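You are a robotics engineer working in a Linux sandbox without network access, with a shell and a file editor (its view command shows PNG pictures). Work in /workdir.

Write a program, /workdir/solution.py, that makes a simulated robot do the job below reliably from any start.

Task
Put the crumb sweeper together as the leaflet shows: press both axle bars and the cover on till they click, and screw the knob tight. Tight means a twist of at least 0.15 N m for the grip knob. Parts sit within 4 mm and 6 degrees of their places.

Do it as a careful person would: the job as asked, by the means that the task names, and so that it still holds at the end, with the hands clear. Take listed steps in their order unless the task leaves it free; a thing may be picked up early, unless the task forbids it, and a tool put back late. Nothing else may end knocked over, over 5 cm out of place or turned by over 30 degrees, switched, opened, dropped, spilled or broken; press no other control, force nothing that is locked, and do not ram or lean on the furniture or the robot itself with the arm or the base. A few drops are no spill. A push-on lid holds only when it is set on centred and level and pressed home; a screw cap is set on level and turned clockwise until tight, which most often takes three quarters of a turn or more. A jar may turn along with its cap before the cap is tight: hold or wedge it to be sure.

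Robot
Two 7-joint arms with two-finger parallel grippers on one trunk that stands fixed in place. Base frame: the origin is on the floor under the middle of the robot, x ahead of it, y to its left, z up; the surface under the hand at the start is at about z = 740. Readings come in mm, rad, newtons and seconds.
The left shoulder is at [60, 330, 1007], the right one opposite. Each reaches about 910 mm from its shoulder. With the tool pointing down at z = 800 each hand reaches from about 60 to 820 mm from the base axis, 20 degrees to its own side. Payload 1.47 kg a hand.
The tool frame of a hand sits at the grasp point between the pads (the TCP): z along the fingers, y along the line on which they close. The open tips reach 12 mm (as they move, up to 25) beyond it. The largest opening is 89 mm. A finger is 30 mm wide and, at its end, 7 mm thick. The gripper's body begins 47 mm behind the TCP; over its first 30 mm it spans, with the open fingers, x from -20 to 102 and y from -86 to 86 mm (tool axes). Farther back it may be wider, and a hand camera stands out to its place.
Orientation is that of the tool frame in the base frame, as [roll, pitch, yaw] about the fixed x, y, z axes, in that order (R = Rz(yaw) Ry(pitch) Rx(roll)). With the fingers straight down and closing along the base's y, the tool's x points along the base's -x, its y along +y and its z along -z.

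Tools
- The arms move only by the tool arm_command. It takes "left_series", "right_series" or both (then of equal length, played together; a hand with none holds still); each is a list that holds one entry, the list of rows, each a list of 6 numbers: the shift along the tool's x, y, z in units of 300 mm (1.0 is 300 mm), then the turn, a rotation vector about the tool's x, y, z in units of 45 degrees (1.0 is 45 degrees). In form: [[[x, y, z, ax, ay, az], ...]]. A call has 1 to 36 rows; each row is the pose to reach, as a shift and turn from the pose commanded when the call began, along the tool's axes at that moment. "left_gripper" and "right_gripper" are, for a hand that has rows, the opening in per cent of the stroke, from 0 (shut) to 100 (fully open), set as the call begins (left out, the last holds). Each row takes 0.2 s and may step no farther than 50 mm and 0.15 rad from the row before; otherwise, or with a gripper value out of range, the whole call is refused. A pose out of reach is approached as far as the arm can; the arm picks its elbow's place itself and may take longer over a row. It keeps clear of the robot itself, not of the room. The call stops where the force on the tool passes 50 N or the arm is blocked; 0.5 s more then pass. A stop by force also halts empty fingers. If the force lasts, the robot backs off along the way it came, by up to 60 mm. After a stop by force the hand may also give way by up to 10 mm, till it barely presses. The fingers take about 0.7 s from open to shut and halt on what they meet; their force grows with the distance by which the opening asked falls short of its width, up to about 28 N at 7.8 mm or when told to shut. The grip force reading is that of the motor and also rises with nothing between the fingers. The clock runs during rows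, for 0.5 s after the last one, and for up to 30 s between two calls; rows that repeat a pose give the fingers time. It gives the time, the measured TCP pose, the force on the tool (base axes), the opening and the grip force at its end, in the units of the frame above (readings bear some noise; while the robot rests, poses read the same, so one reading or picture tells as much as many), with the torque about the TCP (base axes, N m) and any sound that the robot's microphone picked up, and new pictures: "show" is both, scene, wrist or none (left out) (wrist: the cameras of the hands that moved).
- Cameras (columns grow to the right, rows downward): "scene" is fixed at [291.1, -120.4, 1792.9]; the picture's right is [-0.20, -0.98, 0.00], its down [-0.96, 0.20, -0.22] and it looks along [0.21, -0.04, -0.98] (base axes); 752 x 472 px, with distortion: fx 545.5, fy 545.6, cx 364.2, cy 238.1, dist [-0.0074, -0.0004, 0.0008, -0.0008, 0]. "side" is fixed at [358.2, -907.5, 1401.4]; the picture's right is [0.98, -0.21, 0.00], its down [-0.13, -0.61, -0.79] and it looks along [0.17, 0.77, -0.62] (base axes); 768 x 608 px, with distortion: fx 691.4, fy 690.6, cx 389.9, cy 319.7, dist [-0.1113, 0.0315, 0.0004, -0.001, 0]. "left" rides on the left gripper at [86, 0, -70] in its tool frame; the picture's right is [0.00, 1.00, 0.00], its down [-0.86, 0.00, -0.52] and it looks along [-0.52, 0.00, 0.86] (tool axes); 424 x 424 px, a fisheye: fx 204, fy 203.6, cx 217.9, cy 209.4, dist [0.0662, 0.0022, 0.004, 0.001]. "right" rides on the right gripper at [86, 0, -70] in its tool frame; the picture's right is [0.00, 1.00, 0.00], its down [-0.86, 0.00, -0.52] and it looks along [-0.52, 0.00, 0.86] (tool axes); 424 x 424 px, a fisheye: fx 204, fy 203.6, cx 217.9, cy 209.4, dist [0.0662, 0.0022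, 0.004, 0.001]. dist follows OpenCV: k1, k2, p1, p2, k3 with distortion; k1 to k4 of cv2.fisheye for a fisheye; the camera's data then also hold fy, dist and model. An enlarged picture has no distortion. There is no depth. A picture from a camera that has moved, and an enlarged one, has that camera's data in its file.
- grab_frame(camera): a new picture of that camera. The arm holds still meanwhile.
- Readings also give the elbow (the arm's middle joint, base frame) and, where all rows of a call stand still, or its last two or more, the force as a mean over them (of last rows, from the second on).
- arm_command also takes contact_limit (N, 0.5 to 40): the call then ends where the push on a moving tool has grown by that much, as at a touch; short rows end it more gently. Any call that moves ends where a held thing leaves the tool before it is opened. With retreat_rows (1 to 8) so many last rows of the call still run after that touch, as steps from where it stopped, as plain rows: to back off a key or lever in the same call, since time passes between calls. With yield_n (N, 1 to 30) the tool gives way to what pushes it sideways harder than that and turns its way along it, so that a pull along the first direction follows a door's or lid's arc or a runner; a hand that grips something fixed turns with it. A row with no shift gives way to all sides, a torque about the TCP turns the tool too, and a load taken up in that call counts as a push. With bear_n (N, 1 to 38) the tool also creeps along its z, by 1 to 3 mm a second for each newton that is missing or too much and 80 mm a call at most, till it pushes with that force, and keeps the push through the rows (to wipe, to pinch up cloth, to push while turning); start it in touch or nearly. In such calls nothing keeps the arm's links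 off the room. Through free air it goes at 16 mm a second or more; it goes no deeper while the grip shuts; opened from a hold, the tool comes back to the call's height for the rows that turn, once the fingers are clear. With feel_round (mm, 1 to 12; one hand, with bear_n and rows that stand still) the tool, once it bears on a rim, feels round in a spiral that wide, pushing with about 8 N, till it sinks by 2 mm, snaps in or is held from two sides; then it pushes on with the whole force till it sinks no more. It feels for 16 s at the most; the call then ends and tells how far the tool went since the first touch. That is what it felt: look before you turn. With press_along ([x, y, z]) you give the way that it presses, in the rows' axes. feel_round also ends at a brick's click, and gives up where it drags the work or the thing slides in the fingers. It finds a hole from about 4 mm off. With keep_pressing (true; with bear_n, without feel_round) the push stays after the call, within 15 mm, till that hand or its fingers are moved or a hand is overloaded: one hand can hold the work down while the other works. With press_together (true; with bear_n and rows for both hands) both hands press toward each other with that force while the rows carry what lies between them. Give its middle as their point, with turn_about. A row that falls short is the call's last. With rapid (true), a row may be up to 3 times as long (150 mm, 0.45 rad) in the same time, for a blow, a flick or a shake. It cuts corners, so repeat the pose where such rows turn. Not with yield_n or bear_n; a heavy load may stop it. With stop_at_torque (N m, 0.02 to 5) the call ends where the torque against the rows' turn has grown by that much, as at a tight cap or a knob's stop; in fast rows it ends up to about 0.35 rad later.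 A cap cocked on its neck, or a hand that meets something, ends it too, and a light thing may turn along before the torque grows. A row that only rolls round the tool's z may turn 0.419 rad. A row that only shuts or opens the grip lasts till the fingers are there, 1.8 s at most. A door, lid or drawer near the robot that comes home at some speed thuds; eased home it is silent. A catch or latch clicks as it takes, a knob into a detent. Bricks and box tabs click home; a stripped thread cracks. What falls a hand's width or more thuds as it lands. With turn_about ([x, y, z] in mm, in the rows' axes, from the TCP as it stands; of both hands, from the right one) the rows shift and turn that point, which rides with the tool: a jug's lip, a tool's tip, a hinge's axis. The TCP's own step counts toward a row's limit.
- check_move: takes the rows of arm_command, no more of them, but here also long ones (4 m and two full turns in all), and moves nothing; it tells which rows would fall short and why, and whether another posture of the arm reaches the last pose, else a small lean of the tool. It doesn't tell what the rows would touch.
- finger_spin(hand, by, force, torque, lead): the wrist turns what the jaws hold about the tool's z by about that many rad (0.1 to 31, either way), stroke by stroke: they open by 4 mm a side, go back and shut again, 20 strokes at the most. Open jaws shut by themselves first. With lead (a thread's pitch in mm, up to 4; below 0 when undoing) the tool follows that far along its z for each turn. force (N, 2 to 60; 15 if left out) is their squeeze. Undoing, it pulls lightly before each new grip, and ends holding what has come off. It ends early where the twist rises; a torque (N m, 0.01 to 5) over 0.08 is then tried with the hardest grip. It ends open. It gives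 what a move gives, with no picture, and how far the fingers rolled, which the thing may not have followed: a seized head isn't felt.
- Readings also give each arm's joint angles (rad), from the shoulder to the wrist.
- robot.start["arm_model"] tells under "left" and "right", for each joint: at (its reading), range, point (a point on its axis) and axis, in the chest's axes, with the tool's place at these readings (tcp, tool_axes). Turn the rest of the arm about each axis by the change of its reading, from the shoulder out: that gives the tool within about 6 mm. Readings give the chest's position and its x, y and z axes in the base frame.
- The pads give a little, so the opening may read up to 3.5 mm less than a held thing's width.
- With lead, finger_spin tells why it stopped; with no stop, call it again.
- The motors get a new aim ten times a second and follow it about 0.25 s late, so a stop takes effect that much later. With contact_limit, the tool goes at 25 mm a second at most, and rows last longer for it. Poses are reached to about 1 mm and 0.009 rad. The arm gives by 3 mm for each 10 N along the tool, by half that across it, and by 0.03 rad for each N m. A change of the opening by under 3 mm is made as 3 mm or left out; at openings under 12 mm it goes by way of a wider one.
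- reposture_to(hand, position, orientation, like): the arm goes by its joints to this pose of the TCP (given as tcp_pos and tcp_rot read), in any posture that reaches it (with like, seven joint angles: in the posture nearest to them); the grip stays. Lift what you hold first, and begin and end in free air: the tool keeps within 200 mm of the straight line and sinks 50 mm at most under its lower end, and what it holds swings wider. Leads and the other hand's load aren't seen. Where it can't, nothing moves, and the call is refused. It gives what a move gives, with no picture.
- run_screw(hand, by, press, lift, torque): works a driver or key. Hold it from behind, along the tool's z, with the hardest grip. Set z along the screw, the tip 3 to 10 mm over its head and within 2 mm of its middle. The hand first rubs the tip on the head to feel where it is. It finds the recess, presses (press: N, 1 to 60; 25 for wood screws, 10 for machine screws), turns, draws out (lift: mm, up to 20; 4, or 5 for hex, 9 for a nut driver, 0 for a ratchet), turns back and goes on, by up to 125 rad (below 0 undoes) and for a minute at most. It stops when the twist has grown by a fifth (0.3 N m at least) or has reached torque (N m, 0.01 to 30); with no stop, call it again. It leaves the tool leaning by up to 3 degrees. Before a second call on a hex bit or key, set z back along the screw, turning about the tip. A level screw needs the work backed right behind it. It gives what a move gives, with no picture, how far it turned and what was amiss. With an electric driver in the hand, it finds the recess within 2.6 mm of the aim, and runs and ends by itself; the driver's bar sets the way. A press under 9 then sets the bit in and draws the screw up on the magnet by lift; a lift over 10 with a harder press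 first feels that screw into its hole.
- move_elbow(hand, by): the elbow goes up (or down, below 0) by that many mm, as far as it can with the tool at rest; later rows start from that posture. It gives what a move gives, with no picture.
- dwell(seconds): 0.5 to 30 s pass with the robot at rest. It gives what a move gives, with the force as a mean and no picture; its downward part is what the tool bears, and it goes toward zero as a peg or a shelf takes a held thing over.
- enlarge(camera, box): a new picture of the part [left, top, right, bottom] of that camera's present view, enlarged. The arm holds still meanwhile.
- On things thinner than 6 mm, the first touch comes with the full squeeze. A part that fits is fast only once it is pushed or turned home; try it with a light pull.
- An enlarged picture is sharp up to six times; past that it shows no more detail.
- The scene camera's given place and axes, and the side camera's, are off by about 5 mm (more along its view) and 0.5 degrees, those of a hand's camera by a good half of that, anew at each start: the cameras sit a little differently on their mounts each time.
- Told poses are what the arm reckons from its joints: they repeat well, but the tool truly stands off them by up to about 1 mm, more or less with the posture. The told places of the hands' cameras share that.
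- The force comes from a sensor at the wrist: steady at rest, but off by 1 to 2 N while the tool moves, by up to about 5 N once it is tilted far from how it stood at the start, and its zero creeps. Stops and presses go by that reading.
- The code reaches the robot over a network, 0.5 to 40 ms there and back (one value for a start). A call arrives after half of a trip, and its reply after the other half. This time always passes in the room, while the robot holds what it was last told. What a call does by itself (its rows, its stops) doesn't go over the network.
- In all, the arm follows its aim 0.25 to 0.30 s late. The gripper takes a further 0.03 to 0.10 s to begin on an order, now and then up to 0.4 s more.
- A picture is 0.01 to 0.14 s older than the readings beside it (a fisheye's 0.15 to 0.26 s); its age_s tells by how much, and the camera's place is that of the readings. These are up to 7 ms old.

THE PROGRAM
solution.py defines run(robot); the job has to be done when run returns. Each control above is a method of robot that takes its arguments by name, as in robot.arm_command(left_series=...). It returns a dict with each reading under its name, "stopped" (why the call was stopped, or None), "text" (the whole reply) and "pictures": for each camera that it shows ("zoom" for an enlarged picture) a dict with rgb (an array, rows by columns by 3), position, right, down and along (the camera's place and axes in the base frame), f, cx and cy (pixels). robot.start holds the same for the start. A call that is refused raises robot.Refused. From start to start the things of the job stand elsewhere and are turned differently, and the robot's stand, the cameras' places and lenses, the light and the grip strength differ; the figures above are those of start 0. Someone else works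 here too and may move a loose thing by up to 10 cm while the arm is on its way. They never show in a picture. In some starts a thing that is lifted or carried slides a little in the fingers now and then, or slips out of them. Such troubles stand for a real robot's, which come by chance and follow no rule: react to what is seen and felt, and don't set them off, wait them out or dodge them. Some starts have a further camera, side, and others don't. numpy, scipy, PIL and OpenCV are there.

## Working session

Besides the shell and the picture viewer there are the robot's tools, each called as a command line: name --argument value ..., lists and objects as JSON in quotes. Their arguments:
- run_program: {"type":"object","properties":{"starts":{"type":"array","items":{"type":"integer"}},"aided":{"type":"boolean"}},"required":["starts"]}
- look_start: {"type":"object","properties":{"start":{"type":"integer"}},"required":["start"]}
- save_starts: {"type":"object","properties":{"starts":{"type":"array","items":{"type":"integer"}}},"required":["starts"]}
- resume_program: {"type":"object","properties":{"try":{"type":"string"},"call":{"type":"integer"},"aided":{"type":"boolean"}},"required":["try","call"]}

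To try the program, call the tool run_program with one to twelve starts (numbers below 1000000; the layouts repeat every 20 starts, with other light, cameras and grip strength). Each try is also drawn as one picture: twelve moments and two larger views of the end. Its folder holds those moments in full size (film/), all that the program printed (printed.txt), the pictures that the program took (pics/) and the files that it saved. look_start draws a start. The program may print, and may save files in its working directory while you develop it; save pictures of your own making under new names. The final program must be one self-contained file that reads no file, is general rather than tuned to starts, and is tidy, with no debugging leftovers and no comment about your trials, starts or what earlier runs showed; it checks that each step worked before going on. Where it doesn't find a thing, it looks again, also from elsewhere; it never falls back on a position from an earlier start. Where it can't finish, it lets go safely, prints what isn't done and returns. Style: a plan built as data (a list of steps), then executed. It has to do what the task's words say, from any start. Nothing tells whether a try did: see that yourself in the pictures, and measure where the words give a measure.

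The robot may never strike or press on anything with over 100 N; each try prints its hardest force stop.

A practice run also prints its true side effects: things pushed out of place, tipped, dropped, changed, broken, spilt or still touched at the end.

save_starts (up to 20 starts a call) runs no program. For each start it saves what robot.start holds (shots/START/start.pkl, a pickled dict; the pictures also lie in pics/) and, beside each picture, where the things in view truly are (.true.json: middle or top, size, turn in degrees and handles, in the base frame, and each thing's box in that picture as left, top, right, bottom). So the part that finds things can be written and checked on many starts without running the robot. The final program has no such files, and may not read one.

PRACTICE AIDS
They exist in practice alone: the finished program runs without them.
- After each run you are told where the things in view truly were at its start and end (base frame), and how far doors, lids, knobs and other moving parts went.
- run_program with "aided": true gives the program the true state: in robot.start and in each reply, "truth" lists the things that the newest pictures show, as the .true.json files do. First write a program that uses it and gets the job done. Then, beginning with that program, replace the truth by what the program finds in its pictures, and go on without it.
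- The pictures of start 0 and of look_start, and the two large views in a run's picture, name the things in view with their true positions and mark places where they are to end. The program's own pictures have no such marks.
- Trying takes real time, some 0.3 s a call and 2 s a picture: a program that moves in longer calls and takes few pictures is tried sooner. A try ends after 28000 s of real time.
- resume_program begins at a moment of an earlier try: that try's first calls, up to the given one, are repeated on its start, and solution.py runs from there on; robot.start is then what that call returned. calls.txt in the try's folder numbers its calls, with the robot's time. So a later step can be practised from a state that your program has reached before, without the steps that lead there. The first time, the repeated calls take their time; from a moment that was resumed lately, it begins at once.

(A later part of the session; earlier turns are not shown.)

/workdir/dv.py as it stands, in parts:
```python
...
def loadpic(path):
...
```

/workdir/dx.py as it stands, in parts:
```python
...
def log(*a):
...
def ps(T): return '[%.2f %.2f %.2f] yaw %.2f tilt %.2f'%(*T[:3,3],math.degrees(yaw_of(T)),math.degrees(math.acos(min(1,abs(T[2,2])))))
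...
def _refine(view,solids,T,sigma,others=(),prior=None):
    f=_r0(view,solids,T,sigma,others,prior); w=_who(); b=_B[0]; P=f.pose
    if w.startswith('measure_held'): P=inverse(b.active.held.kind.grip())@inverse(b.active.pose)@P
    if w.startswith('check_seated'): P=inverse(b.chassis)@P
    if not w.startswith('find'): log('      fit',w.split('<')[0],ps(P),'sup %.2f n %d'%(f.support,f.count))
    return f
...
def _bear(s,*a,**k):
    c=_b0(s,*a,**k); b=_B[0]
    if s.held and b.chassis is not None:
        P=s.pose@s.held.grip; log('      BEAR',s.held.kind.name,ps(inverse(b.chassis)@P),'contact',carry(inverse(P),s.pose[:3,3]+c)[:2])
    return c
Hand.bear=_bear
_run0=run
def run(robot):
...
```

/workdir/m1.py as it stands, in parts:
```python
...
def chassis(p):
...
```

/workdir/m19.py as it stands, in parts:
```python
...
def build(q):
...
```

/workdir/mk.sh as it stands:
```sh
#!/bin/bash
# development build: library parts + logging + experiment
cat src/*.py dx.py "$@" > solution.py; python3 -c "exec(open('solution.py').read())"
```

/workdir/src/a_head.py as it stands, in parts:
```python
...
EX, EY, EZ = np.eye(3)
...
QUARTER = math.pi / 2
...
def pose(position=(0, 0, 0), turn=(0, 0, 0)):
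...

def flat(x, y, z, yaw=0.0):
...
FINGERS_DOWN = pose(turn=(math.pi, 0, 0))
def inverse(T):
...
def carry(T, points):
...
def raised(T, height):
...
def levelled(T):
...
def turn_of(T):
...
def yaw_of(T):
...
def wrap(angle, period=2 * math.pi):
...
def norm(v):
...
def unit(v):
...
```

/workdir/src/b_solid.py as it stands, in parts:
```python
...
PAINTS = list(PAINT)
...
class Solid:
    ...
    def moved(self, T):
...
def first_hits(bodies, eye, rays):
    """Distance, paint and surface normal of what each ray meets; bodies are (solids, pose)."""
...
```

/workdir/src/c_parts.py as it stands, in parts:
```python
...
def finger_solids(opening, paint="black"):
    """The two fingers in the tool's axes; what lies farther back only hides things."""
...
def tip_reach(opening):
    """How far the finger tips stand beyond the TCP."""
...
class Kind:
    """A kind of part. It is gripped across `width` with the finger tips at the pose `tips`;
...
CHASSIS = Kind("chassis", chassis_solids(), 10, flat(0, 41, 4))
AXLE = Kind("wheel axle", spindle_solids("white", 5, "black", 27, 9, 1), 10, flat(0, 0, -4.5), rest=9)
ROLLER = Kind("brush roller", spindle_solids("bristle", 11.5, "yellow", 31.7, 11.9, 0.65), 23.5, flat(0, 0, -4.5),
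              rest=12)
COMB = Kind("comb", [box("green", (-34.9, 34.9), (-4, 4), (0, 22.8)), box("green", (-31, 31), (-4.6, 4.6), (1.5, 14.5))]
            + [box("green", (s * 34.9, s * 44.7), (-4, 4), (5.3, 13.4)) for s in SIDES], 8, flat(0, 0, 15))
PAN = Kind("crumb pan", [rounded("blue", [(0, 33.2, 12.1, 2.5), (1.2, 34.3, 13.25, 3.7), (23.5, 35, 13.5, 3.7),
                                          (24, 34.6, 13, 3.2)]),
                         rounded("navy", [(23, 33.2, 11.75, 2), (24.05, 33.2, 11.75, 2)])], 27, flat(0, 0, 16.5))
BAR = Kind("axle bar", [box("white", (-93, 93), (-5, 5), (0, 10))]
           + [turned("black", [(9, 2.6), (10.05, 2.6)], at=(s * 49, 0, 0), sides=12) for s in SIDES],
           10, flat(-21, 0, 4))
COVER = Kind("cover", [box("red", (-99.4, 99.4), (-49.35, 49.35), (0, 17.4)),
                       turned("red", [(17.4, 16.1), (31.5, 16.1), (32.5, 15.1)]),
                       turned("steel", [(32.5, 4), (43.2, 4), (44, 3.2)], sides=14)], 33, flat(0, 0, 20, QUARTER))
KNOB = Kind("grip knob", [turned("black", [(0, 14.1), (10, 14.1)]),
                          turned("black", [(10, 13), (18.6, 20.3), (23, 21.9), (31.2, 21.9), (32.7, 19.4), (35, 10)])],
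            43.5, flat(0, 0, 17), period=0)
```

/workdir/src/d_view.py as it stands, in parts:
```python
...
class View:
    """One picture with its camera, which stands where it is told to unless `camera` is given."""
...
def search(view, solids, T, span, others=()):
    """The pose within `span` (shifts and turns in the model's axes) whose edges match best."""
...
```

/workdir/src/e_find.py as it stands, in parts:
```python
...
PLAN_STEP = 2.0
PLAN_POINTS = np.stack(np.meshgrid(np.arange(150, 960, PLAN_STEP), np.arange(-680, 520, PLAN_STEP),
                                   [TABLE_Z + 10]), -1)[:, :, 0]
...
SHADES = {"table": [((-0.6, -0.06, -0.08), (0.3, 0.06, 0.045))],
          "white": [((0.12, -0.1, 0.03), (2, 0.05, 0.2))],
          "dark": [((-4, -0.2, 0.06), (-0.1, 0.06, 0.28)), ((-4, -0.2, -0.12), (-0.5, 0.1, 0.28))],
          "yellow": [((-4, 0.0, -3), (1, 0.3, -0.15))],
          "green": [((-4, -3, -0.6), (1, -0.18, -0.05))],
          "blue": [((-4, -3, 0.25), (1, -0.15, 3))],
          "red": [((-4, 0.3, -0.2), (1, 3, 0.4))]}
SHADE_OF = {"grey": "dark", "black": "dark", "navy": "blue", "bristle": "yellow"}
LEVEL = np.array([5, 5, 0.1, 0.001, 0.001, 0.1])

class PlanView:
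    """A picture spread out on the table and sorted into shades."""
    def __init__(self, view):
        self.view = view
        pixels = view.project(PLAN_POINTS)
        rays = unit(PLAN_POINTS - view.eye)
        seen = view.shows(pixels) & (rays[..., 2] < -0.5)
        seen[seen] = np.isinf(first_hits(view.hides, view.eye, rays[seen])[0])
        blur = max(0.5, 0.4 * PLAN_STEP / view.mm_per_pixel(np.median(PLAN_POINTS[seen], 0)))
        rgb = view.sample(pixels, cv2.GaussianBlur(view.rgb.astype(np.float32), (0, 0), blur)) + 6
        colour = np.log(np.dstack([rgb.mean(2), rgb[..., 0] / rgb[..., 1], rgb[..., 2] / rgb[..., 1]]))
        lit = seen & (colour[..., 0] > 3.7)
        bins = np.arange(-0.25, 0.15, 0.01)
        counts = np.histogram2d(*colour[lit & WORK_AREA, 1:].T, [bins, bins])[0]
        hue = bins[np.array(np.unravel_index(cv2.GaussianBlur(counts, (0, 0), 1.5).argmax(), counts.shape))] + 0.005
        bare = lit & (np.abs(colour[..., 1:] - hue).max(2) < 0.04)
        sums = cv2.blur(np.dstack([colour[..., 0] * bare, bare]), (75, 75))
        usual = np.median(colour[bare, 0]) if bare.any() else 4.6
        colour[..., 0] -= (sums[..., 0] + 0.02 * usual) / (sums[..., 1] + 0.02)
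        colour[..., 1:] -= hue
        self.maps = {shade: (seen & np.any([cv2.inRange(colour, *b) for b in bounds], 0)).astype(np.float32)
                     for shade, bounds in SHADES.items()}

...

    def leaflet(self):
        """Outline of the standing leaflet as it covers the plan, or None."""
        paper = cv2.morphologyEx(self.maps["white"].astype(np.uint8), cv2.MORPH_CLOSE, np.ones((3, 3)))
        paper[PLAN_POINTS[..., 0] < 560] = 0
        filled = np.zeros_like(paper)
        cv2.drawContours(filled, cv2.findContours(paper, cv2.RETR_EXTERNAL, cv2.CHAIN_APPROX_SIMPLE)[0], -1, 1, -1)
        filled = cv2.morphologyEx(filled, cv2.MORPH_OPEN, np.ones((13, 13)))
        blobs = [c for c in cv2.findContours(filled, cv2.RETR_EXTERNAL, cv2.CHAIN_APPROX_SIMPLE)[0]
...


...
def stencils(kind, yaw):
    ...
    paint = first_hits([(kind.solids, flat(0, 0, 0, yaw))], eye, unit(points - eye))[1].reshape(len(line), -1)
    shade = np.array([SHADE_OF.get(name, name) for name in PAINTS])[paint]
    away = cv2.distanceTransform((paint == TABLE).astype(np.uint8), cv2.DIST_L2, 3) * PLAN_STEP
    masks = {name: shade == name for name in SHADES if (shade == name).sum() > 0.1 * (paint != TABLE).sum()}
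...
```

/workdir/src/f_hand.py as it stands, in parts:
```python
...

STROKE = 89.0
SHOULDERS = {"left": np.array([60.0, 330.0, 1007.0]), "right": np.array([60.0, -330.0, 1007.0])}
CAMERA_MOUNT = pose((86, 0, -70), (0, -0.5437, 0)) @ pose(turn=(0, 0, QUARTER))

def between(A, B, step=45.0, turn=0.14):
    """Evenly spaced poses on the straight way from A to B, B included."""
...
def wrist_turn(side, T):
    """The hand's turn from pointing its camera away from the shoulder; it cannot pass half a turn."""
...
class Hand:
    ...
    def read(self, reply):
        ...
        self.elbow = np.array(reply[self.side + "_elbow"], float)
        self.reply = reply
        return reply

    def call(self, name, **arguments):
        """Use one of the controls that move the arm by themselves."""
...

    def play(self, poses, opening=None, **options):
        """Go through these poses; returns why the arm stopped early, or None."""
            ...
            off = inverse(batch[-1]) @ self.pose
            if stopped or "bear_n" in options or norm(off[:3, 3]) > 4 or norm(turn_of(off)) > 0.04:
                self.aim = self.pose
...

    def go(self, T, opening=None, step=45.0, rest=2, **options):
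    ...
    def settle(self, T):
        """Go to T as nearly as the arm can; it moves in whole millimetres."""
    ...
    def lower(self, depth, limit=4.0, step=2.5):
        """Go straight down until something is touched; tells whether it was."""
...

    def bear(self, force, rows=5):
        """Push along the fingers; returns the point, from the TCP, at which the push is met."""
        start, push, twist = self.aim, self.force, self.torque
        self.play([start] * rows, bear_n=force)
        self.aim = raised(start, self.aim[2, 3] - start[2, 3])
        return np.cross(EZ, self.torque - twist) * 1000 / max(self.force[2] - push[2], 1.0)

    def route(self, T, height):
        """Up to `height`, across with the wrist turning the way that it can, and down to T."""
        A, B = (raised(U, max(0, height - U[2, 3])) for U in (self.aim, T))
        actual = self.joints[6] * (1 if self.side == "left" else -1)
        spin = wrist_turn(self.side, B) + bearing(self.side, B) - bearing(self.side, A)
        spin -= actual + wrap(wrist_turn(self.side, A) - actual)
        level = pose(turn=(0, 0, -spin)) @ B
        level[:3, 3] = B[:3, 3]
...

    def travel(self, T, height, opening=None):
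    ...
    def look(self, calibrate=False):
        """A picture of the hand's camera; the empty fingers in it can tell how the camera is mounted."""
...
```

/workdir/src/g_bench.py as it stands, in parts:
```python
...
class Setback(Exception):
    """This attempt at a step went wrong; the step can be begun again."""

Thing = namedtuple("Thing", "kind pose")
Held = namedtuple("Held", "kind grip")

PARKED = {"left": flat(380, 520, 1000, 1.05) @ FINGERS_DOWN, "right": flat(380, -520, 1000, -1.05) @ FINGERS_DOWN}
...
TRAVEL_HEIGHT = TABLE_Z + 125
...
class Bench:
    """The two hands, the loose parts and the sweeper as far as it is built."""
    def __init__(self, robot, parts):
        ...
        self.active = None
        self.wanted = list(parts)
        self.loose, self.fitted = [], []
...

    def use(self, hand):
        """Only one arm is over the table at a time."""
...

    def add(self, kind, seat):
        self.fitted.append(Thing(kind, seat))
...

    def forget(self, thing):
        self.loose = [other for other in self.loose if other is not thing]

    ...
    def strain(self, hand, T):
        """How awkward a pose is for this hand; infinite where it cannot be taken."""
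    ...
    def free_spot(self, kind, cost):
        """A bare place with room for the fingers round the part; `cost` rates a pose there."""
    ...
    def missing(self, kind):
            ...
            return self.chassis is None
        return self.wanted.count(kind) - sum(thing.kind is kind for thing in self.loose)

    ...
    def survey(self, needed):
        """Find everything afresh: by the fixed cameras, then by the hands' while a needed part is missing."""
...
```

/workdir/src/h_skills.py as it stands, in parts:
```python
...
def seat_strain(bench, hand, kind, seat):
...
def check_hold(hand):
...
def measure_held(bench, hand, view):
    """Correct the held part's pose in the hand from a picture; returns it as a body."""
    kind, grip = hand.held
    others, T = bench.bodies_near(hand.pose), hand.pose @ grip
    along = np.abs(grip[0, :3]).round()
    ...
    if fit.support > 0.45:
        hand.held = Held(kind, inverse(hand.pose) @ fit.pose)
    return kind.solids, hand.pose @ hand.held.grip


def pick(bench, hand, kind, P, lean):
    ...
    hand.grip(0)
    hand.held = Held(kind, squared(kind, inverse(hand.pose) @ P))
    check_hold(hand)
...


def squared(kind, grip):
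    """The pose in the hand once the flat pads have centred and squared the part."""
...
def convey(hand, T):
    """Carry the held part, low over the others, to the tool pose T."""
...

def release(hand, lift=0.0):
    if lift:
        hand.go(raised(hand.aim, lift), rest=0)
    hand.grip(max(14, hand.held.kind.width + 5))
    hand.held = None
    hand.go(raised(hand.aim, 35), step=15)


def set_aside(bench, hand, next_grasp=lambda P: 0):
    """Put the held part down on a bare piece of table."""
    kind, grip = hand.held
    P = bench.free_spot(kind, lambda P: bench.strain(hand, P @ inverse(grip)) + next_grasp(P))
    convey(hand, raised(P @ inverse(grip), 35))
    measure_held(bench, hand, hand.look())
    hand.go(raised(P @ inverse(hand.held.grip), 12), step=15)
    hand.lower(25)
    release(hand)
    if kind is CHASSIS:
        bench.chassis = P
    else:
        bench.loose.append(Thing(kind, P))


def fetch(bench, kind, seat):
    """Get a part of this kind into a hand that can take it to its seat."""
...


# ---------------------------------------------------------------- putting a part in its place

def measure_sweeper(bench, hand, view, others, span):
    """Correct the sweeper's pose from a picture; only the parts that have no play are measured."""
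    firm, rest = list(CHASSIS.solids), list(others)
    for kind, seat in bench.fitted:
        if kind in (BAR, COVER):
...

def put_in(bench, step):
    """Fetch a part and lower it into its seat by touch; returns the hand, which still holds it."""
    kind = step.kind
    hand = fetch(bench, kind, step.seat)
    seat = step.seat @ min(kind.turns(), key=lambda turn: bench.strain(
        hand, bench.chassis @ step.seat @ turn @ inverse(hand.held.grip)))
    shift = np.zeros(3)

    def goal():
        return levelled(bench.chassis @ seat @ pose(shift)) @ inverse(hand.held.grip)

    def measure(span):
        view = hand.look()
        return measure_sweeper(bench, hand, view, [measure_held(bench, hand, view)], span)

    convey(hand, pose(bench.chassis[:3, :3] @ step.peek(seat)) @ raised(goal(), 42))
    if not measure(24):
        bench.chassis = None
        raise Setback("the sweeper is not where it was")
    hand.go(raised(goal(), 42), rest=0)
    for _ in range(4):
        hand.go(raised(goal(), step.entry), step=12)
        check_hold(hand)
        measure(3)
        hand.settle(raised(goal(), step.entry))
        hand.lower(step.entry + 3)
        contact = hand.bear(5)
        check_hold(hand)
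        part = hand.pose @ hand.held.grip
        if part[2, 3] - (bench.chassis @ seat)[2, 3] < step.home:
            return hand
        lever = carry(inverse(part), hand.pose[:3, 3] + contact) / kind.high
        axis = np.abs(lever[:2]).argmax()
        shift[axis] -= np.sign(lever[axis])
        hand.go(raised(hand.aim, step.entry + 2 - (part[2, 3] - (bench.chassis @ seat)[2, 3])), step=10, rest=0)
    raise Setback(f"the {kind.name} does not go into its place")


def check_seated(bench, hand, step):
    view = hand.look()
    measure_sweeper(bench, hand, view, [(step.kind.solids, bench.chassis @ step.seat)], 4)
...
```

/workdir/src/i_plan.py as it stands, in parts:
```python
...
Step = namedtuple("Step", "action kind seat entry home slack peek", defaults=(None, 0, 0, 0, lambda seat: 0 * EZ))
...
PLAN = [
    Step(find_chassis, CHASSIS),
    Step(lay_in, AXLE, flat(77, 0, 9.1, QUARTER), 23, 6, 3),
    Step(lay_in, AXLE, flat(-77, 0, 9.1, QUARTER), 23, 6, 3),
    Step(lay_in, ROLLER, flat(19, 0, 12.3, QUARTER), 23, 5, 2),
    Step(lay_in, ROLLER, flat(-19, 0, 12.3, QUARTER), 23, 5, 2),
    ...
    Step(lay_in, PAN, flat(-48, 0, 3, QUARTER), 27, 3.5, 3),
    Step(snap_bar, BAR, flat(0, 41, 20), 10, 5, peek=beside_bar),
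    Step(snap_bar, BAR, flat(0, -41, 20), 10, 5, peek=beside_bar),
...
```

```bash
cd /workdir; sed 's/run<<module><_run_code//' runs/013_start9/log.txt | cut -c1-330
```

```text
#1 pic right look<tr<run
   TRUTH [('sweeper cover', {'centre': [441.0, -86.0, 778.0], 'yaw': 65.0}), ('grip knob', {'centre': [441.0, -86.0, 806.0], 'yaw': -85.0})]
#2 505s  r [440.90 -85.50 829.60] yaw -31.40 tilt 0.15 F [ 0.2 -0.4  0. ] T [0.06 0.03 0.02] o 51.9 q7 1.15
#3 506s grip<run<<module> r [440.80 -85.60 829.80] yaw -31.40 tilt 0.15 F [ 0.3 -0.4  0. ] T [0.06 0.02 0.  ] o 43.1 q7 1.15
#4 508s bear<_bear<run r [441.60 -85.10 829.70] yaw -31.40 tilt 0.15 F [-2.7 -2.3  8.3] T [-0.02  0.14  0.01] o 43.1 q7 1.15
#5 509s  r [442.80 -84.80 829.70] yaw -34.61 tilt 0.23 F [-0.7 -0.1  7.1] T [-0.04  0.15  0.22] o 43.1 q7 1.20
#6 510s  r [442.80 -84.70 829.70] yaw -37.99 tilt 0.23 F [1.1 0.2 6.7] T [-0.05  0.14  0.18] o 43.1 q7 1.26
#7 511s  r [443.20 -84.70 829.70] yaw -41.60 tilt 0.15 F [ 0.6 -0.9  9. ] T [-0.22  0.24  0.25] o 43.1 q7 1.32
#8 512s  r [442.50 -84.60 829.70] yaw -44.81 tilt 0.15 F [-0.3 -0.4  7.6] T [-0.06  0.19  0.22] o 43.6 q7 1.38
#9 pic right look<tr<run
   TRUTH [('sweeper cover', {'centre': [443.0, -85.0, 778.0], 'yaw': 52.0}), ('grip knob', {'centre': [443.0, -85.0, 806.0], 'yaw': -99.0})]
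#10 514s bear<_bear<run r [442.60 -84.60 829.70] yaw -44.86 tilt 0.25 F [-2.8 -2.3 13.8] T [-0.1   0.27  0.22] o 43.6 q7 1.38
#11 515s  r [443.80 -83.90 829.70] yaw -48.01 tilt 0.36 F [-0.7 -1.9 14.5] T [-0.15  0.31  0.36] o 43.1 q7 1.44
#12 516s  r [443.80 -83.40 829.60] yaw -51.39 tilt 0.44 F [-0.5 -0.5 13.6] T [-0.02  0.09  0.36] o 43.6 q7 1.49
#13 517s  r [444.30 -83.40 829.50] yaw -55.12 tilt 0.51 F [-0.1  0.3 13.3] T [-0.08  0.06  0.35] o 43.6 q7 1.55
#14 518s  r [444.80 -83.50 829.80] yaw -58.27 tilt 0.51 F [-0.1 -0.5 13.4] T [0.   0.09 0.34] o 43.6 q7 1.60
#15 pic right look<tr<run
   TRUTH [('sweeper cover', {'centre': [445.0, -84.0, 778.0], 'yaw': 38.0}), ('grip knob', {'centre': [445.0, -84.0, 806.0], 'yaw': -112.0})]
#16 520s bear<_bear<run r [444.80 -83.40 829.80] yaw -58.27 tilt 0.51 F [-2.9 -2.6 22.8] T [-0.1   0.22  0.35] o 43.6 q7 1.61
#17 521s  r [445.50 -82.40 829.40] yaw -61.59 tilt 0.90 F [ 0.1 -2.  21.3] T [-0.04  0.18  0.48] o 43.6 q7 1.67
#18 522s  r [446.00 -82.00 829.20] yaw -65.03 tilt 0.90 F [-0.6 -1.3 21. ] T [0.   0.01 0.52] o 43.6 q7 1.72
#19 523s  r [446.60 -81.50 828.80] yaw -68.58 tilt 1.02 F [-0.9 -1.5 22.5] T [-0.02  0.04  0.53] o 43.6 q7 1.78
#20 524s  r [446.40 -81.40 828.60] yaw -71.62 tilt 0.90 F [ 0.2  0.3 21.7] T [-0.02  0.08  0.53] o 43.6 q7 1.84
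#21 pic right look<tr<run
   TRUTH [('sweeper cover', {'centre': [447.0, -82.0, 778.0], 'yaw': 27.0}), ('grip knob', {'centre': [447.0, -82.0, 806.0], 'yaw': -123.0})]
#22 526s bear<_bear<run r [446.60 -81.70 826.50] yaw -72.48 tilt 1.24 F [-3.8 -1.7 31.3] T [-0.04  0.18  0.2 ] o 43.6 q7 1.84
#23 527s  r [446.60 -81.50 822.40] yaw -75.86 tilt 1.31 F [-3.9 -1.9 30.6] T [-0.03  0.17  0.23] o 43.6 q7 1.91
#24 528s  r [446.50 -81.70 819.70] yaw -79.18 tilt 1.44 F [-3.3 -1.8 29.9] T [-0.04  0.12  0.23] o 43.6 q7 1.97
#25 529s  r [446.70 -81.50 816.10] yaw -82.79 tilt 1.47 F [-3.7 -2.2 29.9] T [0.   0.16 0.15] o 43.6 q7 2.03
#26 530s  r [446.80 -81.50 812.90] yaw -86.40 tilt 1.20 F [-4.  -1.4 30.3] T [-0.02  0.15  0.03] o 43.1 q7 2.08
#27 pic right look<tr<run
   TRUTH [('sweeper cover', {'centre': [447.0, -82.0, 778.0], 'yaw': 27.0}), ('grip knob', {'centre': [447.0, -82.0, 806.0], 'yaw': -123.0})]
#28 531s  r [446.10 -82.00 812.80] yaw -86.52 tilt 1.20 F [ 2.8  2.7 12.2] T [ 0.11 -0.05  0.02] o 43.1 q7 2.08
#29 532s  r [445.60 -82.50 812.80] yaw -86.69 tilt 1.00 F [-0.7 -0.9  0.7] T [0.   0.05 0.  ] o 43.1 q7 2.09 STOP row 3 (the torque grew by the amount asked; the commanded pose is now the measured one
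#30 pic right look<tr<run
   TRUTH [('sweeper cover', {'centre': [446.0, -83.0, 778.0], 'yaw': 27.0}), ('grip knob', {'centre': [446.0, -83.0, 806.0], 'yaw': -123.0})]
#31 534s  r [446.10 -82.50 838.20] yaw -86.69 tilt 1.04 F [ 0.1 -0.2 -3.7] T [0.02 0.01 0.01] o 43.1 q7 2.08
#32 pic right look<tr<run
   TRUTH [('sweeper cover', {'centre': [446.0, -83.0, 803.0], 'yaw': 27.0}), ('grip knob', {'centre': [446.0, -83.0, 831.0], 'yaw': -123.0})]
#33 537s lower<run<<module> r [446.60 -82.10 812.90] yaw -86.69 tilt 1.00 F [ 0.2 -0.2 -2.6] T [0.02 0.06 0.02] o 43.1 q7 2.09 STOP row 12 
, 0.049, 2.29, -0.009, 0.634, 2.087]
right_elbow: [154.1, -272.9, 1284.0]
right joints allow a turn about the tool's z of: [1.047, -5.76]
chest position: [0.0, -0.0, 1006.9]
chest axes: [[1.0, 0.0, 0.0], [0.0, 1.0, 0.0], [0.0, 0.0, 1.0]]
stopped in row 12 (right hand): the force on the tool changed by as much as was asked; the commanded pose now lies on the row's line, as far along as the tool got
#34 538s grip<run<<module> r [446.60 -82.20 812.90] yaw -86.69 tilt 1.00 F [ 0.2 -0.4  0. ] T [0.06 0.02 0.02] o 51.7 q7 2.09
#35 540s  r [446.50 -82.00 852.90] yaw -86.69 tilt 1.04 F [ 0.  -0.3  0. ] T [ 0.03 -0.01  0.02] o 51.7 q7 2.08
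#36 pic right look<tr<run
   TRUTH [('sweeper cover', {'centre': [447.0, -83.0, 778.0], 'yaw': 27.0}), ('grip knob', {'centre': [447.0, -83.0, 806.0], 'yaw': -123.0})]
```

```bash
cd /workdir; python3 - <<'EOF'
s=open('src/f_hand.py').read()
s=s.replace('''            if stopped or "bear_n" in options or norm(off[:3, 3]) > 4 or norm(turn_of(off)) > 0.04:''','''            if stopped or norm(off[:3, 3]) > 2 or norm(turn_of(off)) > 0.03:''')
s=s.replace('''STROKE = 89.0
''','''STROKE = 89.0
GIVE = 0.55  # how far the commanded pose lies beyond the real one, per newton of push
''')
a=s.index('    def call(self'); b=s.index('    def play(')
s=s[:a]+s[b:]
a=s.index('    def bear(self'); b=s.index('    def route(')
s=s[:a]+'''    def bear(self, force, rows=5):
        """Push along the fingers; returns the point near their tips at which the push is met."""
        start, before, twist = self.aim, self.force, self.torque
        self.play([start] * rows, bear_n=force)
        self.aim = raised(start, self.pose[2, 3] - start[2, 3] - GIVE * max(self.force[2], 0))
        push, tips = self.force - before, carry(self.pose, 28 * EZ)
        moment = 1000 * (self.torque - twist) - np.cross(tips - self.pose[:3, 3], push)
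        return tips + np.cross(EZ, moment) / max(push[2], 1.0)

    def rise(self, height):
        """Go up by so much from where the hand really is, also out of a push."""
        self.go(raised(self.aim, height + self.pose[2, 3] - self.aim[2, 3]), step=15, rest=1)

'''+s[b:]
s=s.replace('''        self.reply = reply
        return reply
''','''        self.heard = str(reply.get("heard"))
        return reply
''')
open('src/f_hand.py','w').write(s)

s=open('src/g_bench.py').read()
s=s.replace('''Thing = namedtuple("Thing", "kind pose")
Held = namedtuple("Held", "kind grip")
''','''class Undone(Setback):
    """What the step before had done no longer holds."""


Thing = namedtuple("Thing", "kind pose")
Held = namedtuple("Held", "kind grip origin")
''')
a=s.index('    def add(self'); b=s.index('    def forget(')
s=s[:a]+'''    def build(self, fitted):
        self.fitted = fitted
        solids = [solid.moved(seat) for kind, seat in fitted for solid in kind.solids]
        self.sweeper = Kind("sweeper", CHASSIS.solids + solids, CHASSIS.width, CHASSIS.tips)

'''+s[b:]
s=s.replace('''        return self.wanted.count(kind) - sum(thing.kind is kind for thing in self.loose)''','''        known = self.loose + self.fitted + [hand.held for hand in self.hands if hand.held]
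        return self.parts.count(kind) - sum(thing.kind is kind for thing in known)''')
s=s.replace("self.wanted = list(parts)","self.parts = parts")
open('src/g_bench.py','w').write(s)

s=open('src/h_skills.py').read()
s=s.replace('''    kind, grip = hand.held
    others, T''','''    kind, grip, _ = hand.held
    others, T''')
s=s.replace("hand.held = Held(kind, inverse(hand.pose) @ fit.pose)","hand.held = hand.held._replace(grip=inverse(hand.pose) @ fit.pose)")
s=s.replace("Held(kind, squared(kind, inverse(hand.pose) @ P))","Held(kind, squared(kind, inverse(hand.pose) @ P), P)")
s=s.replace('''    kind, grip = hand.held
    stopped''','''    kind, grip, _ = hand.held
    stopped''')
a=s.index('def release('); b=s.index('def fetch(')
s=s[:a]+'''def release(hand, lift=0.0):
    if lift or hand.force[2] > 2:
        hand.rise(lift)
    hand.grip(max(14, hand.held.kind.width + 5))
    hand.held = None
    hand.rise(35)


def set_aside(bench, hand, next_grasp=lambda P: 0):
    """Put the held part down on a bare piece of table."""
    kind, grip, P = hand.held
    if bench.chassis is not None:
        P = bench.free_spot(kind, lambda P: bench.strain(hand, P @ inverse(grip)) + next_grasp(P))
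    convey(hand, raised(P @ inverse(grip), 35))
    measure_held(bench, hand, hand.look())
    hand.go(raised(P @ inverse(hand.held.grip), 12), step=15)
    hand.lower(25)
    release(hand)
    bench.loose.append(Thing(kind, P))


'''+s[b:]
a=s.index('def put_in(')
s=s[:a]+'''def put_in(bench, step):
    """Fetch a part and lower it into its seat by touch; returns the hand, which still holds it."""
    hand = fetch(bench, step.kind, step.seat)
    seat = step.seat @ min(step.kind.turns(), key=lambda turn: bench.strain(
        hand, bench.chassis @ step.seat @ turn @ inverse(hand.held.grip)))
    shift = np.zeros(3)

    def goal(height):
        return raised(levelled(bench.chassis @ seat @ pose(shift)), height) @ inverse(hand.held.grip)

    def measure(span):
        check_hold(hand)
        view = hand.look()
        return measure_sweeper(bench, hand, view, [measure_held(bench, hand, view)], span)

    convey(hand, pose(bench.chassis[:3, :3] @ step.peek(seat)) @ goal(42))
    if not measure(24):
        bench.chassis = None
        raise Setback("the sweeper is not where it was")
    hand.go(goal(42), rest=0)
    for nudge in NUDGES:
        hand.go(goal(step.entry), step=12)
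        measure(3)
        hand.settle(goal(step.entry))
        hand.lower(step.entry + 3)
        contact = hand.bear(5)
        check_hold(hand)
        part = hand.pose @ hand.held.grip
        height = part[2, 3] - (bench.chassis @ seat)[2, 3]
        if height < step.home:
            return hand
        along = carry(inverse(part), contact)[0]
        if step.kind in BETWEEN_RAILS and abs(along) > 18:
            shift = np.array([shift[0] - np.sign(along), 0, 0])
        else:
            shift = np.array([*nudge, 0])
        hand.rise(max(4, step.entry - height))
    raise Setback(f"the {step.kind.name} does not go into its place")


def seen_in_seat(bench, hand, kind, seat):
    """Whether the hand's camera shows the part lying in its seat."""
    view = hand.look()
    measure_sweeper(bench, hand, view, [(kind.solids, bench.chassis @ seat)], 4)
    P, others = bench.chassis @ seat, [(bench.sweeper.solids, bench.chassis)]
    fit = refine(view, kind.solids, search(view, kind.solids, P, (2.5, 2, 0, 0, 0, 0), others),
                 np.array([1.5, 1.5, 0.3, 0.005, 0.005, 0.02]), others, prior=P)
    return fit.support > 0.45


def lay_in(bench, step):
    hand = put_in(bench, step)
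    release(hand, step.slack)
    if not seen_in_seat(bench, hand, step.kind, step.seat):
        raise Setback(f"the {step.kind.name} did not stay in its place")
    bench.build(bench.fitted + [Thing(step.kind, step.seat)])


# ---------------------------------------------------------------- making parts fast

def hover(bench, hand, seat, tips, opening):
    """Bring the open hand over a part on the sweeper; returns the tool's pose with the tips at `tips`."""
    def goal():
        turns = [levelled(bench.chassis @ seat @ tips) @ flat(0, 0, tip_reach(opening), yaw) @ FINGERS_DOWN
                 for yaw in (0, math.pi)]
        return min(turns, key=lambda T: abs(wrap(yaw_of(T) - yaw_of(hand.aim))))

    bench.use(hand)
    if norm((goal() - hand.aim)[:2, 3]) > 40:
        hand.travel(raised(goal(), 35), TRAVEL_HEIGHT, opening)
        if not measure_sweeper(bench, hand, hand.look(), [], 24):
            bench.chassis = None
            raise Setback("the sweeper is not where it was")
    hand.go(raised(goal(), 20), opening, rest=3)
    return goal()


def handy(bench, step):
    """The hand that is to work on a part in its seat."""
    if bench.chassis is None:
        find_chassis(bench, step)
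    return min(bench.hands, key=lambda hand: seat_strain(bench, hand, step.kind, step.seat)
               + 1000 * (hand is not bench.active))


def press_home(bench, step):
    """Press on the middle of a bar, or on the cover at both sides of its boss, until it clicks."""
    hand = handy(bench, step)
    tips, opening = {BAR: (flat(0, 0, 10), 0), COVER: (flat(0, 0, 17.4, QUARTER), 40)}[step.kind]
    T = hover(bench, hand, step.seat, tips, opening)
    hand.go(raised(T, 9), step=10)
    hand.lower(14)
    hand.bear(5)
    clicked = False
    if abs(hand.pose[2, 3] - T[2, 3] - 1) < 3.5:
        for force in (30, 38):
            hand.bear(force, rows=9)
            clicked = "snap" in hand.heard
            if clicked:
                break
    hand.rise(35)
    if not clicked:
        raise Undone(f"the {step.kind.name} does not click")


def twist(hand, angle, pace):
    """Turn the held knob clockwise; the push keeps the sweeper from turning along.
    Tells whether the turn ended at the tightening torque."""
    hand.bear(HOLD_DOWN, rows=4)
    rows = between(hand.pose, hand.pose @ flat(0, 0, 0, min(angle, 3.1)), turn=pace)
    start = hand.aim
    stopped = hand.play([start @ inverse(hand.pose) @ T for T in rows], bear_n=HOLD_DOWN, stop_at_torque=TIGHT)
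    if not stopped:
        hand.aim = raised(hand.pose, -GIVE * max(hand.force[2], 0))
    return "torque" in str(stopped)


def widest_sweep(bench, hand, T):
    """The turn from which the hand at T can twist clockwise farthest, and how far."""
    pace = 0.2
    turns = wrist_turn(hand.side, T) - np.arange(2.2, -2.3, -pace)
    free = [bench.strain(hand, T @ flat(0, 0, 0, turn)) < math.inf for turn in turns]
    runs = [list(run) for ok, run in itertools.groupby(range(len(turns)), free.__getitem__) if ok]
    if not runs:
        raise Setback("there is no room to turn the knob")
    run = max(runs, key=len)
    return turns[run[0]], pace * (len(run) - 1)


def start_thread(bench, step):
    hand = put_in(bench, step)
    twist(hand, max(0.5, min(1.5, wrist_turn(hand.side, hand.aim) + 2.4)), 0.15)
    release(hand)
    bench.build(bench.fitted + [Thing(KNOB, step.seat)])


def knob_height(bench, hand):
    """Measure the sweeper and how far the knob stands over its last place; None if it isn't there."""
    view = hand.look()
    if not measure_sweeper(bench, hand, view, [], 6):
        bench.chassis = None
        raise Setback("the sweeper is not where it was")
    P, others = bench.chassis @ KNOB_SEAT, [(COVER.solids, bench.chassis @ COVER_SEAT)]
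    rough = search(view, KNOB.solids, raised(P, 4), (0, 0, 7, 0, 0, 0), others)
    fit = refine(view, KNOB.solids, rough, np.array([0.2, 0.2, 5, 0.005, 0.005, 1e-5]), others)
    if fit.support < 0.5:
        raise Undone("the knob is not on its stud")
    return fit.pose[2, 3] - P[2, 3]


def tighten(bench, step):
    hand = handy(bench, step)
    opening = KNOB.width + 12
    hover(bench, hand, step.seat, KNOB.tips, opening)
    for _ in range(24):
        height = knob_height(bench, hand)
        P = raised(levelled(bench.chassis @ step.seat), height)
        T = flat(*P[:3, 3], yaw_of(hand.aim)) @ inverse(KNOB.grip())
        back, sweep = widest_sweep(bench, hand, T)
        hand.go(T, opening, step=15, rest=0)
        hand.play([T @ flat(0, 0, 0, turn) for turn in np.linspace(0, back, int(abs(back) / 0.38) + 2)[1:]])
        hand.settle(T @ flat(0, 0, 0, back))
        hand.grip(0)
        hand.held = Held(KNOB, KNOB.grip(), P)
        check_hold(hand)
        tight = twist(hand, sweep - 0.3, 0.15) and twist(hand, 0.3, 0.03)
        hand.rise(0)
        hand.grip(opening)
        hand.held = None
        if tight:
            hand.rise(20)
            if knob_height(bench, hand) < 2.5:
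                return
    raise Setback("the knob does not get tight")


def find_chassis(bench, step):
    bench.survey([CHASSIS])
    if bench.chassis is None:
        raise Setback("the chassis is not to be seen")
'''
s=s.replace('''# ---------------------------------------------------------------- putting a part in its place
''','''# ---------------------------------------------------------------- putting a part in its place

BETWEEN_RAILS = (AXLE, ROLLER, COMB, PAN)
NUDGES = [(0, 0), (0, 1), (0, -1), (1, 0), (-1, 0), (0, 0)]

''')
s=s.replace('''# ---------------------------------------------------------------- making parts fast
''','''# ---------------------------------------------------------------- making parts fast

COVER_SEAT, KNOB_SEAT = flat(0, 0, 15.7), flat(0, 0, 48.2)
HOLD_DOWN, TIGHT = 16.0, 0.22

''')
open('src/h_skills.py','w').write(s)

s=open('src/i_plan.py').read()
a=s.index('    Step(snap_bar, BAR, flat(0, 41')
s=s[:a]+'''    Step(lay_in, BAR, flat(0, 41, 20), 11, 5, peek=beside_bar),
    Step(press_home, BAR, flat(0, 41, 20)),
    Step(lay_in, BAR, flat(0, -41, 20), 11, 5, peek=beside_bar),
    Step(press_home, BAR, flat(0, -41, 20)),
    Step(lay_in, COVER, COVER_SEAT, 19, 3.5, peek=behind_cover),
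    Step(press_home, COVER, COVER_SEAT),
    Step(start_thread, KNOB, KNOB_SEAT, 16, 10),
    Step(tighten, KNOB, KNOB_SEAT),
]
ATTEMPTS = 6


def free_hand(bench):
    """Get the working hand empty and clear of the table."""
    hand = bench.active
    if hand is not None:
        hand.rise(30)
        if hand.held:
            set_aside(bench, hand)


def run(robot):
    bench = Bench(robot, [step.kind for step in PLAN if step.action in (lay_in, start_thread)])
    number, setbacks, troubled = 0, [0] * len(PLAN), False
    while number < len(PLAN) and setbacks[number] < ATTEMPTS:
        step = PLAN[number]
        try:
            if troubled:
                free_hand(bench)
            step.action(bench, step)
            number, troubled = number + 1, False
        except (Setback, robot.Refused) as trouble:
            print(f"{step.kind.name}: {trouble}")
            setbacks[number] += 1
            troubled = True
            if isinstance(trouble, Undone):
                bench.build(bench.fitted[:-1])
                number -= 1
    if number < len(PLAN):
        print("Not done:", ", ".join(f"{step.action.__name__} {step.kind.name}" for step in PLAN[number:]))
    bench.use(None)
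'''
open('src/i_plan.py','w').write(s)

s=open('dx.py').read()
s=s.replace("carry(inverse(P),s.pose[:3,3]+c)[:2]","carry(inverse(P),c)[:2]").replace("w.startswith('check_seated')","w.startswith(('seen_in_seat','knob_height'))")
open('dx.py','w').write(s)
EOF
./mk.sh; cat > m20.py <<'EOF'
exec(open('dv.py').read())
K={k.name:k for k in (AXLE,ROLLER,COMB,PAN,BAR,COVER,KNOB)}
import re
steps=[s for s in PLAN if s.action in(lay_in,)]
for run in ('011_start9','011_start1'):
    L=[int(m) for m in re.findall(r'#(\d+) pic \w+ look<check_seated',open(f'runs/{run}/log.txt').read())]
    for n,st,nx in zip(L,steps,steps[1:]+[None]):
        p=loadpic(f'runs/{run}/c{n:03d}.pkl'); v=View(p,p['tcp']@p['mount'],[(finger_solids(p['open'],'unknown'),p['tcp'])])
        class B: pass
        b=B(); b.chassis=p['chassis']; Bench.build(b,[Thing(K[k],T) for k,T in p['fitted']])
        h=B(); h.table_z=p['table_z']; h.look=lambda:v
        R=[]
        _r=refine
        def refine(*a,**k):
            f=_r(*a,**k); R.append(f); return f
        seen_in_seat(b,h,st.kind,st.seat); a=R[-1]; c=R[-2]; out='%s %s sweeper %.2f part %.2f n%d %s'%(run,st.kind.name,c.support,a.support,a.count,ps(inverse(b.chassis)@a.pose))
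        if nx and nx.kind is not COVER:
            seen_in_seat(b,h,nx.kind,nx.seat); out+='  absent %s %.2f'%(nx.kind.name,R[-1].support)
        refine=_r
        print(out)
EOF
python3 m20.py
```

```text
011_start9 wheel axle sweeper 0.73 part 0.62 n133 [77.47 0.51 9.23] yaw 90.12 tilt 0.07  absent wheel axle 0.53
011_start9 wheel axle sweeper 0.80 part 0.68 n135 [-77.74 0.44 9.18] yaw 89.95 tilt 0.02  absent brush roller 0.10
011_start9 brush roller sweeper 0.82 part 0.86 n138 [18.96 0.48 12.33] yaw 89.63 tilt 0.02  absent brush roller 0.28
011_start9 brush roller sweeper 0.82 part 0.66 n167 [-19.90 0.03 12.41] yaw 90.23 tilt 0.03  absent comb 0.04
011_start9 comb sweeper 0.74 part 0.93 n185 [-0.39 -1.06 6.39] yaw 89.90 tilt 0.06  absent crumb pan 0.06
011_start9 crumb pan sweeper 0.83 part 0.98 n83 [49.97 -0.55 3.02] yaw 90.21 tilt 0.04  absent crumb pan 0.67
011_start9 crumb pan sweeper 0.84 part 0.96 n82 [-50.32 -0.37 3.02] yaw 90.42 tilt 0.07  absent axle bar 0.47
011_start9 axle bar sweeper 0.91 part 1.00 n215 [-0.44 41.43 20.28] yaw -0.25 tilt 0.07  absent axle bar 0.36
011_start9 axle bar sweeper 0.87 part 1.00 n241 [-0.10 -40.49 20.25] yaw 0.32 tilt 0.08
011_start9 cover sweeper 0.00 part 0.78 n411 [1.38 -2.08 15.37] yaw 0.13 tilt 0.15
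011_start1 wheel axle sweeper 0.83 part 0.60 n134 [77.33 0.91 9.22] yaw 89.70 tilt 0.05  absent wheel axle 0.48
011_start1 wheel axle sweeper 0.82 part 0.63 n147 [-76.80 0.26 9.21] yaw 90.31 tilt 0.06  absent brush roller 0.07
011_start1 brush roller sweeper 0.85 part 0.86 n139 [19.24 -0.22 12.35] yaw 90.36 tilt 0.01  absent brush roller 0.30
011_start1 brush roller sweeper 0.82 part 0.79 n139 [-19.07 -0.19 12.41] yaw 89.65 tilt 0.08  absent comb 0.11
011_start1 comb sweeper 0.80 part 0.87 n196 [0.37 0.70 6.46] yaw 89.82 tilt 0.08  absent crumb pan 0.38
011_start1 crumb pan sweeper 0.83 part 0.82 n80 [49.73 -0.12 3.01] yaw 89.68 tilt 0.03  absent crumb pan 0.57
011_start1 crumb pan sweeper 0.83 part 0.82 n78 [-49.12 0.00 3.02] yaw 90.36 tilt 0.02  absent axle bar 0.46
011_start1 axle bar sweeper 0.79 part 1.00 n230 [-0.36 40.73 20.36] yaw -0.07 tilt 0.00  absent axle bar 0.30
011_start1 axle bar sweeper 0.77 part 1.00 n204 [0.56 -40.83 20.18] yaw 0.25 tilt 0.01
011_start1 cover sweeper 0.00 part 0.74 n411 [0.79 -2.43 15.30] yaw -0.15 tilt 0.15
```

```bash
cd /workdir; python3 - <<'EOF'
s=open('src/e_find.py').read()
s=s.replace('''SHADE_OF = {"grey": "dark", "black": "dark", "navy": "blue", "bristle": "yellow"}
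''','''SHADE_OF = np.array([{"grey": "dark", "black": "dark", "navy": "blue", "bristle": "yellow"}.get(p, p) for p in PAINTS])
''')
s=s.replace('''    shade = np.array([SHADE_OF.get(name, name) for name in PAINTS])[paint]
''','''    shade = SHADE_OF[paint]
''')
s=s.replace('''    def leaflet(self):''','''    def agreement(self, solids, T, others):
        """How well the shades bear out a body at T: the share of its least matching shade."""
        near = np.linalg.norm(PLAN_POINTS - T[:3, 3], axis=-1) < 160
        eye, rays = self.view.eye, unit(PLAN_POINTS[near] - self.view.eye)
        reach, paint, _ = first_hits([(solids, T)], eye, rays)
        shown = (reach < first_hits([*others, *self.view.hides], eye, rays)[0]) & self.seen[near]
        areas = {shade: shown & (SHADE_OF[paint] == shade) for shade in SHADES}
        return min((self.maps[shade][near][area].mean() for shade, area in areas.items()
                    if area.sum() > 0.2 * shown.sum()), default=0.0)

    def leaflet(self):''')
s=s.replace('''        blur = max(0.5, 0.4 * PLAN_STEP''','''        self.seen = seen
        blur = max(0.5, 0.4 * PLAN_STEP''')
open('src/e_find.py','w').write(s)
s=open('m20.py').read()
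s=s.replace("        if nx and","        t=time.time(); pv=PlanView(v); out+=' AGREE %.2f (%.1fs)'%(pv.agreement(st.kind.solids,a.pose,[(b.sweeper.solids,b.chassis)]),time.time()-t)\n        if nx and")
s=s.replace("out+='  absent %s %.2f'%(nx.kind.name,R[-1].support)","out+='  absent %s %.2f %.2f'%(nx.kind.name,R[-1].support,pv.agreement(nx.kind.solids,R[-1].pose,[(b.sweeper.solids,b.chassis)]))")
open('m20.py','w').write(s)
EOF
python3 m20.py | sed 's/\[.*tilt [0-9.]*//'
```

```text
011_start9 wheel axle sweeper 0.73 part 0.62 n133  AGREE 0.72 (0.1s)  absent wheel axle 0.53 0.00
011_start9 wheel axle sweeper 0.80 part 0.68 n135  AGREE 0.68 (0.1s)  absent brush roller 0.10 0.00
011_start9 brush roller sweeper 0.82 part 0.86 n138  AGREE 0.71 (0.1s)  absent brush roller 0.28 0.00
011_start9 brush roller sweeper 0.82 part 0.66 n167  AGREE 0.72 (0.1s)  absent comb 0.04 0.00
011_start9 comb sweeper 0.74 part 0.93 n185  AGREE 1.00 (0.1s)  absent crumb pan 0.06 0.00
011_start9 crumb pan sweeper 0.83 part 0.98 n83  AGREE 0.99 (0.1s)  absent crumb pan 0.67 0.00
011_start9 crumb pan sweeper 0.84 part 0.96 n82  AGREE 1.00 (0.1s)  absent axle bar 0.47 0.00
011_start9 axle bar sweeper 0.91 part 1.00 n215  AGREE 0.93 (0.1s)  absent axle bar 0.36 0.00
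011_start9 axle bar sweeper 0.87 part 1.00 n241  AGREE 0.99 (0.1s)
011_start9 cover sweeper 0.00 part 0.78 n411  AGREE 1.00 (0.1s)
011_start1 wheel axle sweeper 0.83 part 0.60 n134  AGREE 0.42 (0.1s)  absent wheel axle 0.48 0.00
011_start1 wheel axle sweeper 0.82 part 0.63 n147  AGREE 0.69 (0.1s)  absent brush roller 0.07 0.00
011_start1 brush roller sweeper 0.85 part 0.86 n139  AGREE 0.73 (0.1s)  absent brush roller 0.30 0.00
011_start1 brush roller sweeper 0.82 part 0.79 n139  AGREE 0.75 (0.1s)  absent comb 0.11 0.00
011_start1 comb sweeper 0.80 part 0.87 n196  AGREE 1.00 (0.1s)  absent crumb pan 0.38 0.00
011_start1 crumb pan sweeper 0.83 part 0.82 n80  AGREE 0.92 (0.1s)  absent crumb pan 0.57 0.00
011_start1 crumb pan sweeper 0.83 part 0.82 n78  AGREE 0.98 (0.1s)  absent axle bar 0.46 0.00
011_start1 axle bar sweeper 0.79 part 1.00 n230  AGREE 0.87 (0.2s)  absent axle bar 0.30 0.00
011_start1 axle bar sweeper 0.77 part 1.00 n204  AGREE 0.99 (0.1s)
011_start1 cover sweeper 0.00 part 0.74 n411  AGREE 1.00 (0.1s)
```

```bash
cd /workdir; python3 - <<'EOF'
s=open('src/h_skills.py').read()
s=s.replace("    return fit.support > 0.45\n","    return fit.support > 0.4 and PlanView(view).agreement(kind.solids, fit.pose, others) > 0.2\n")
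open('src/h_skills.py','w').write(s)
s=open('dx.py').read()
s=s.replace("_run0=run","""_a0=PlanView.agreement
def _agree(s,*a):
    r=_a0(s,*a); log('      AGREE %.2f'%r); return r
PlanView.agreement=_agree
_run0=run""")
open('dx.py','w').write(s)
EOF
./mk.sh
```

```text
(no output)
```

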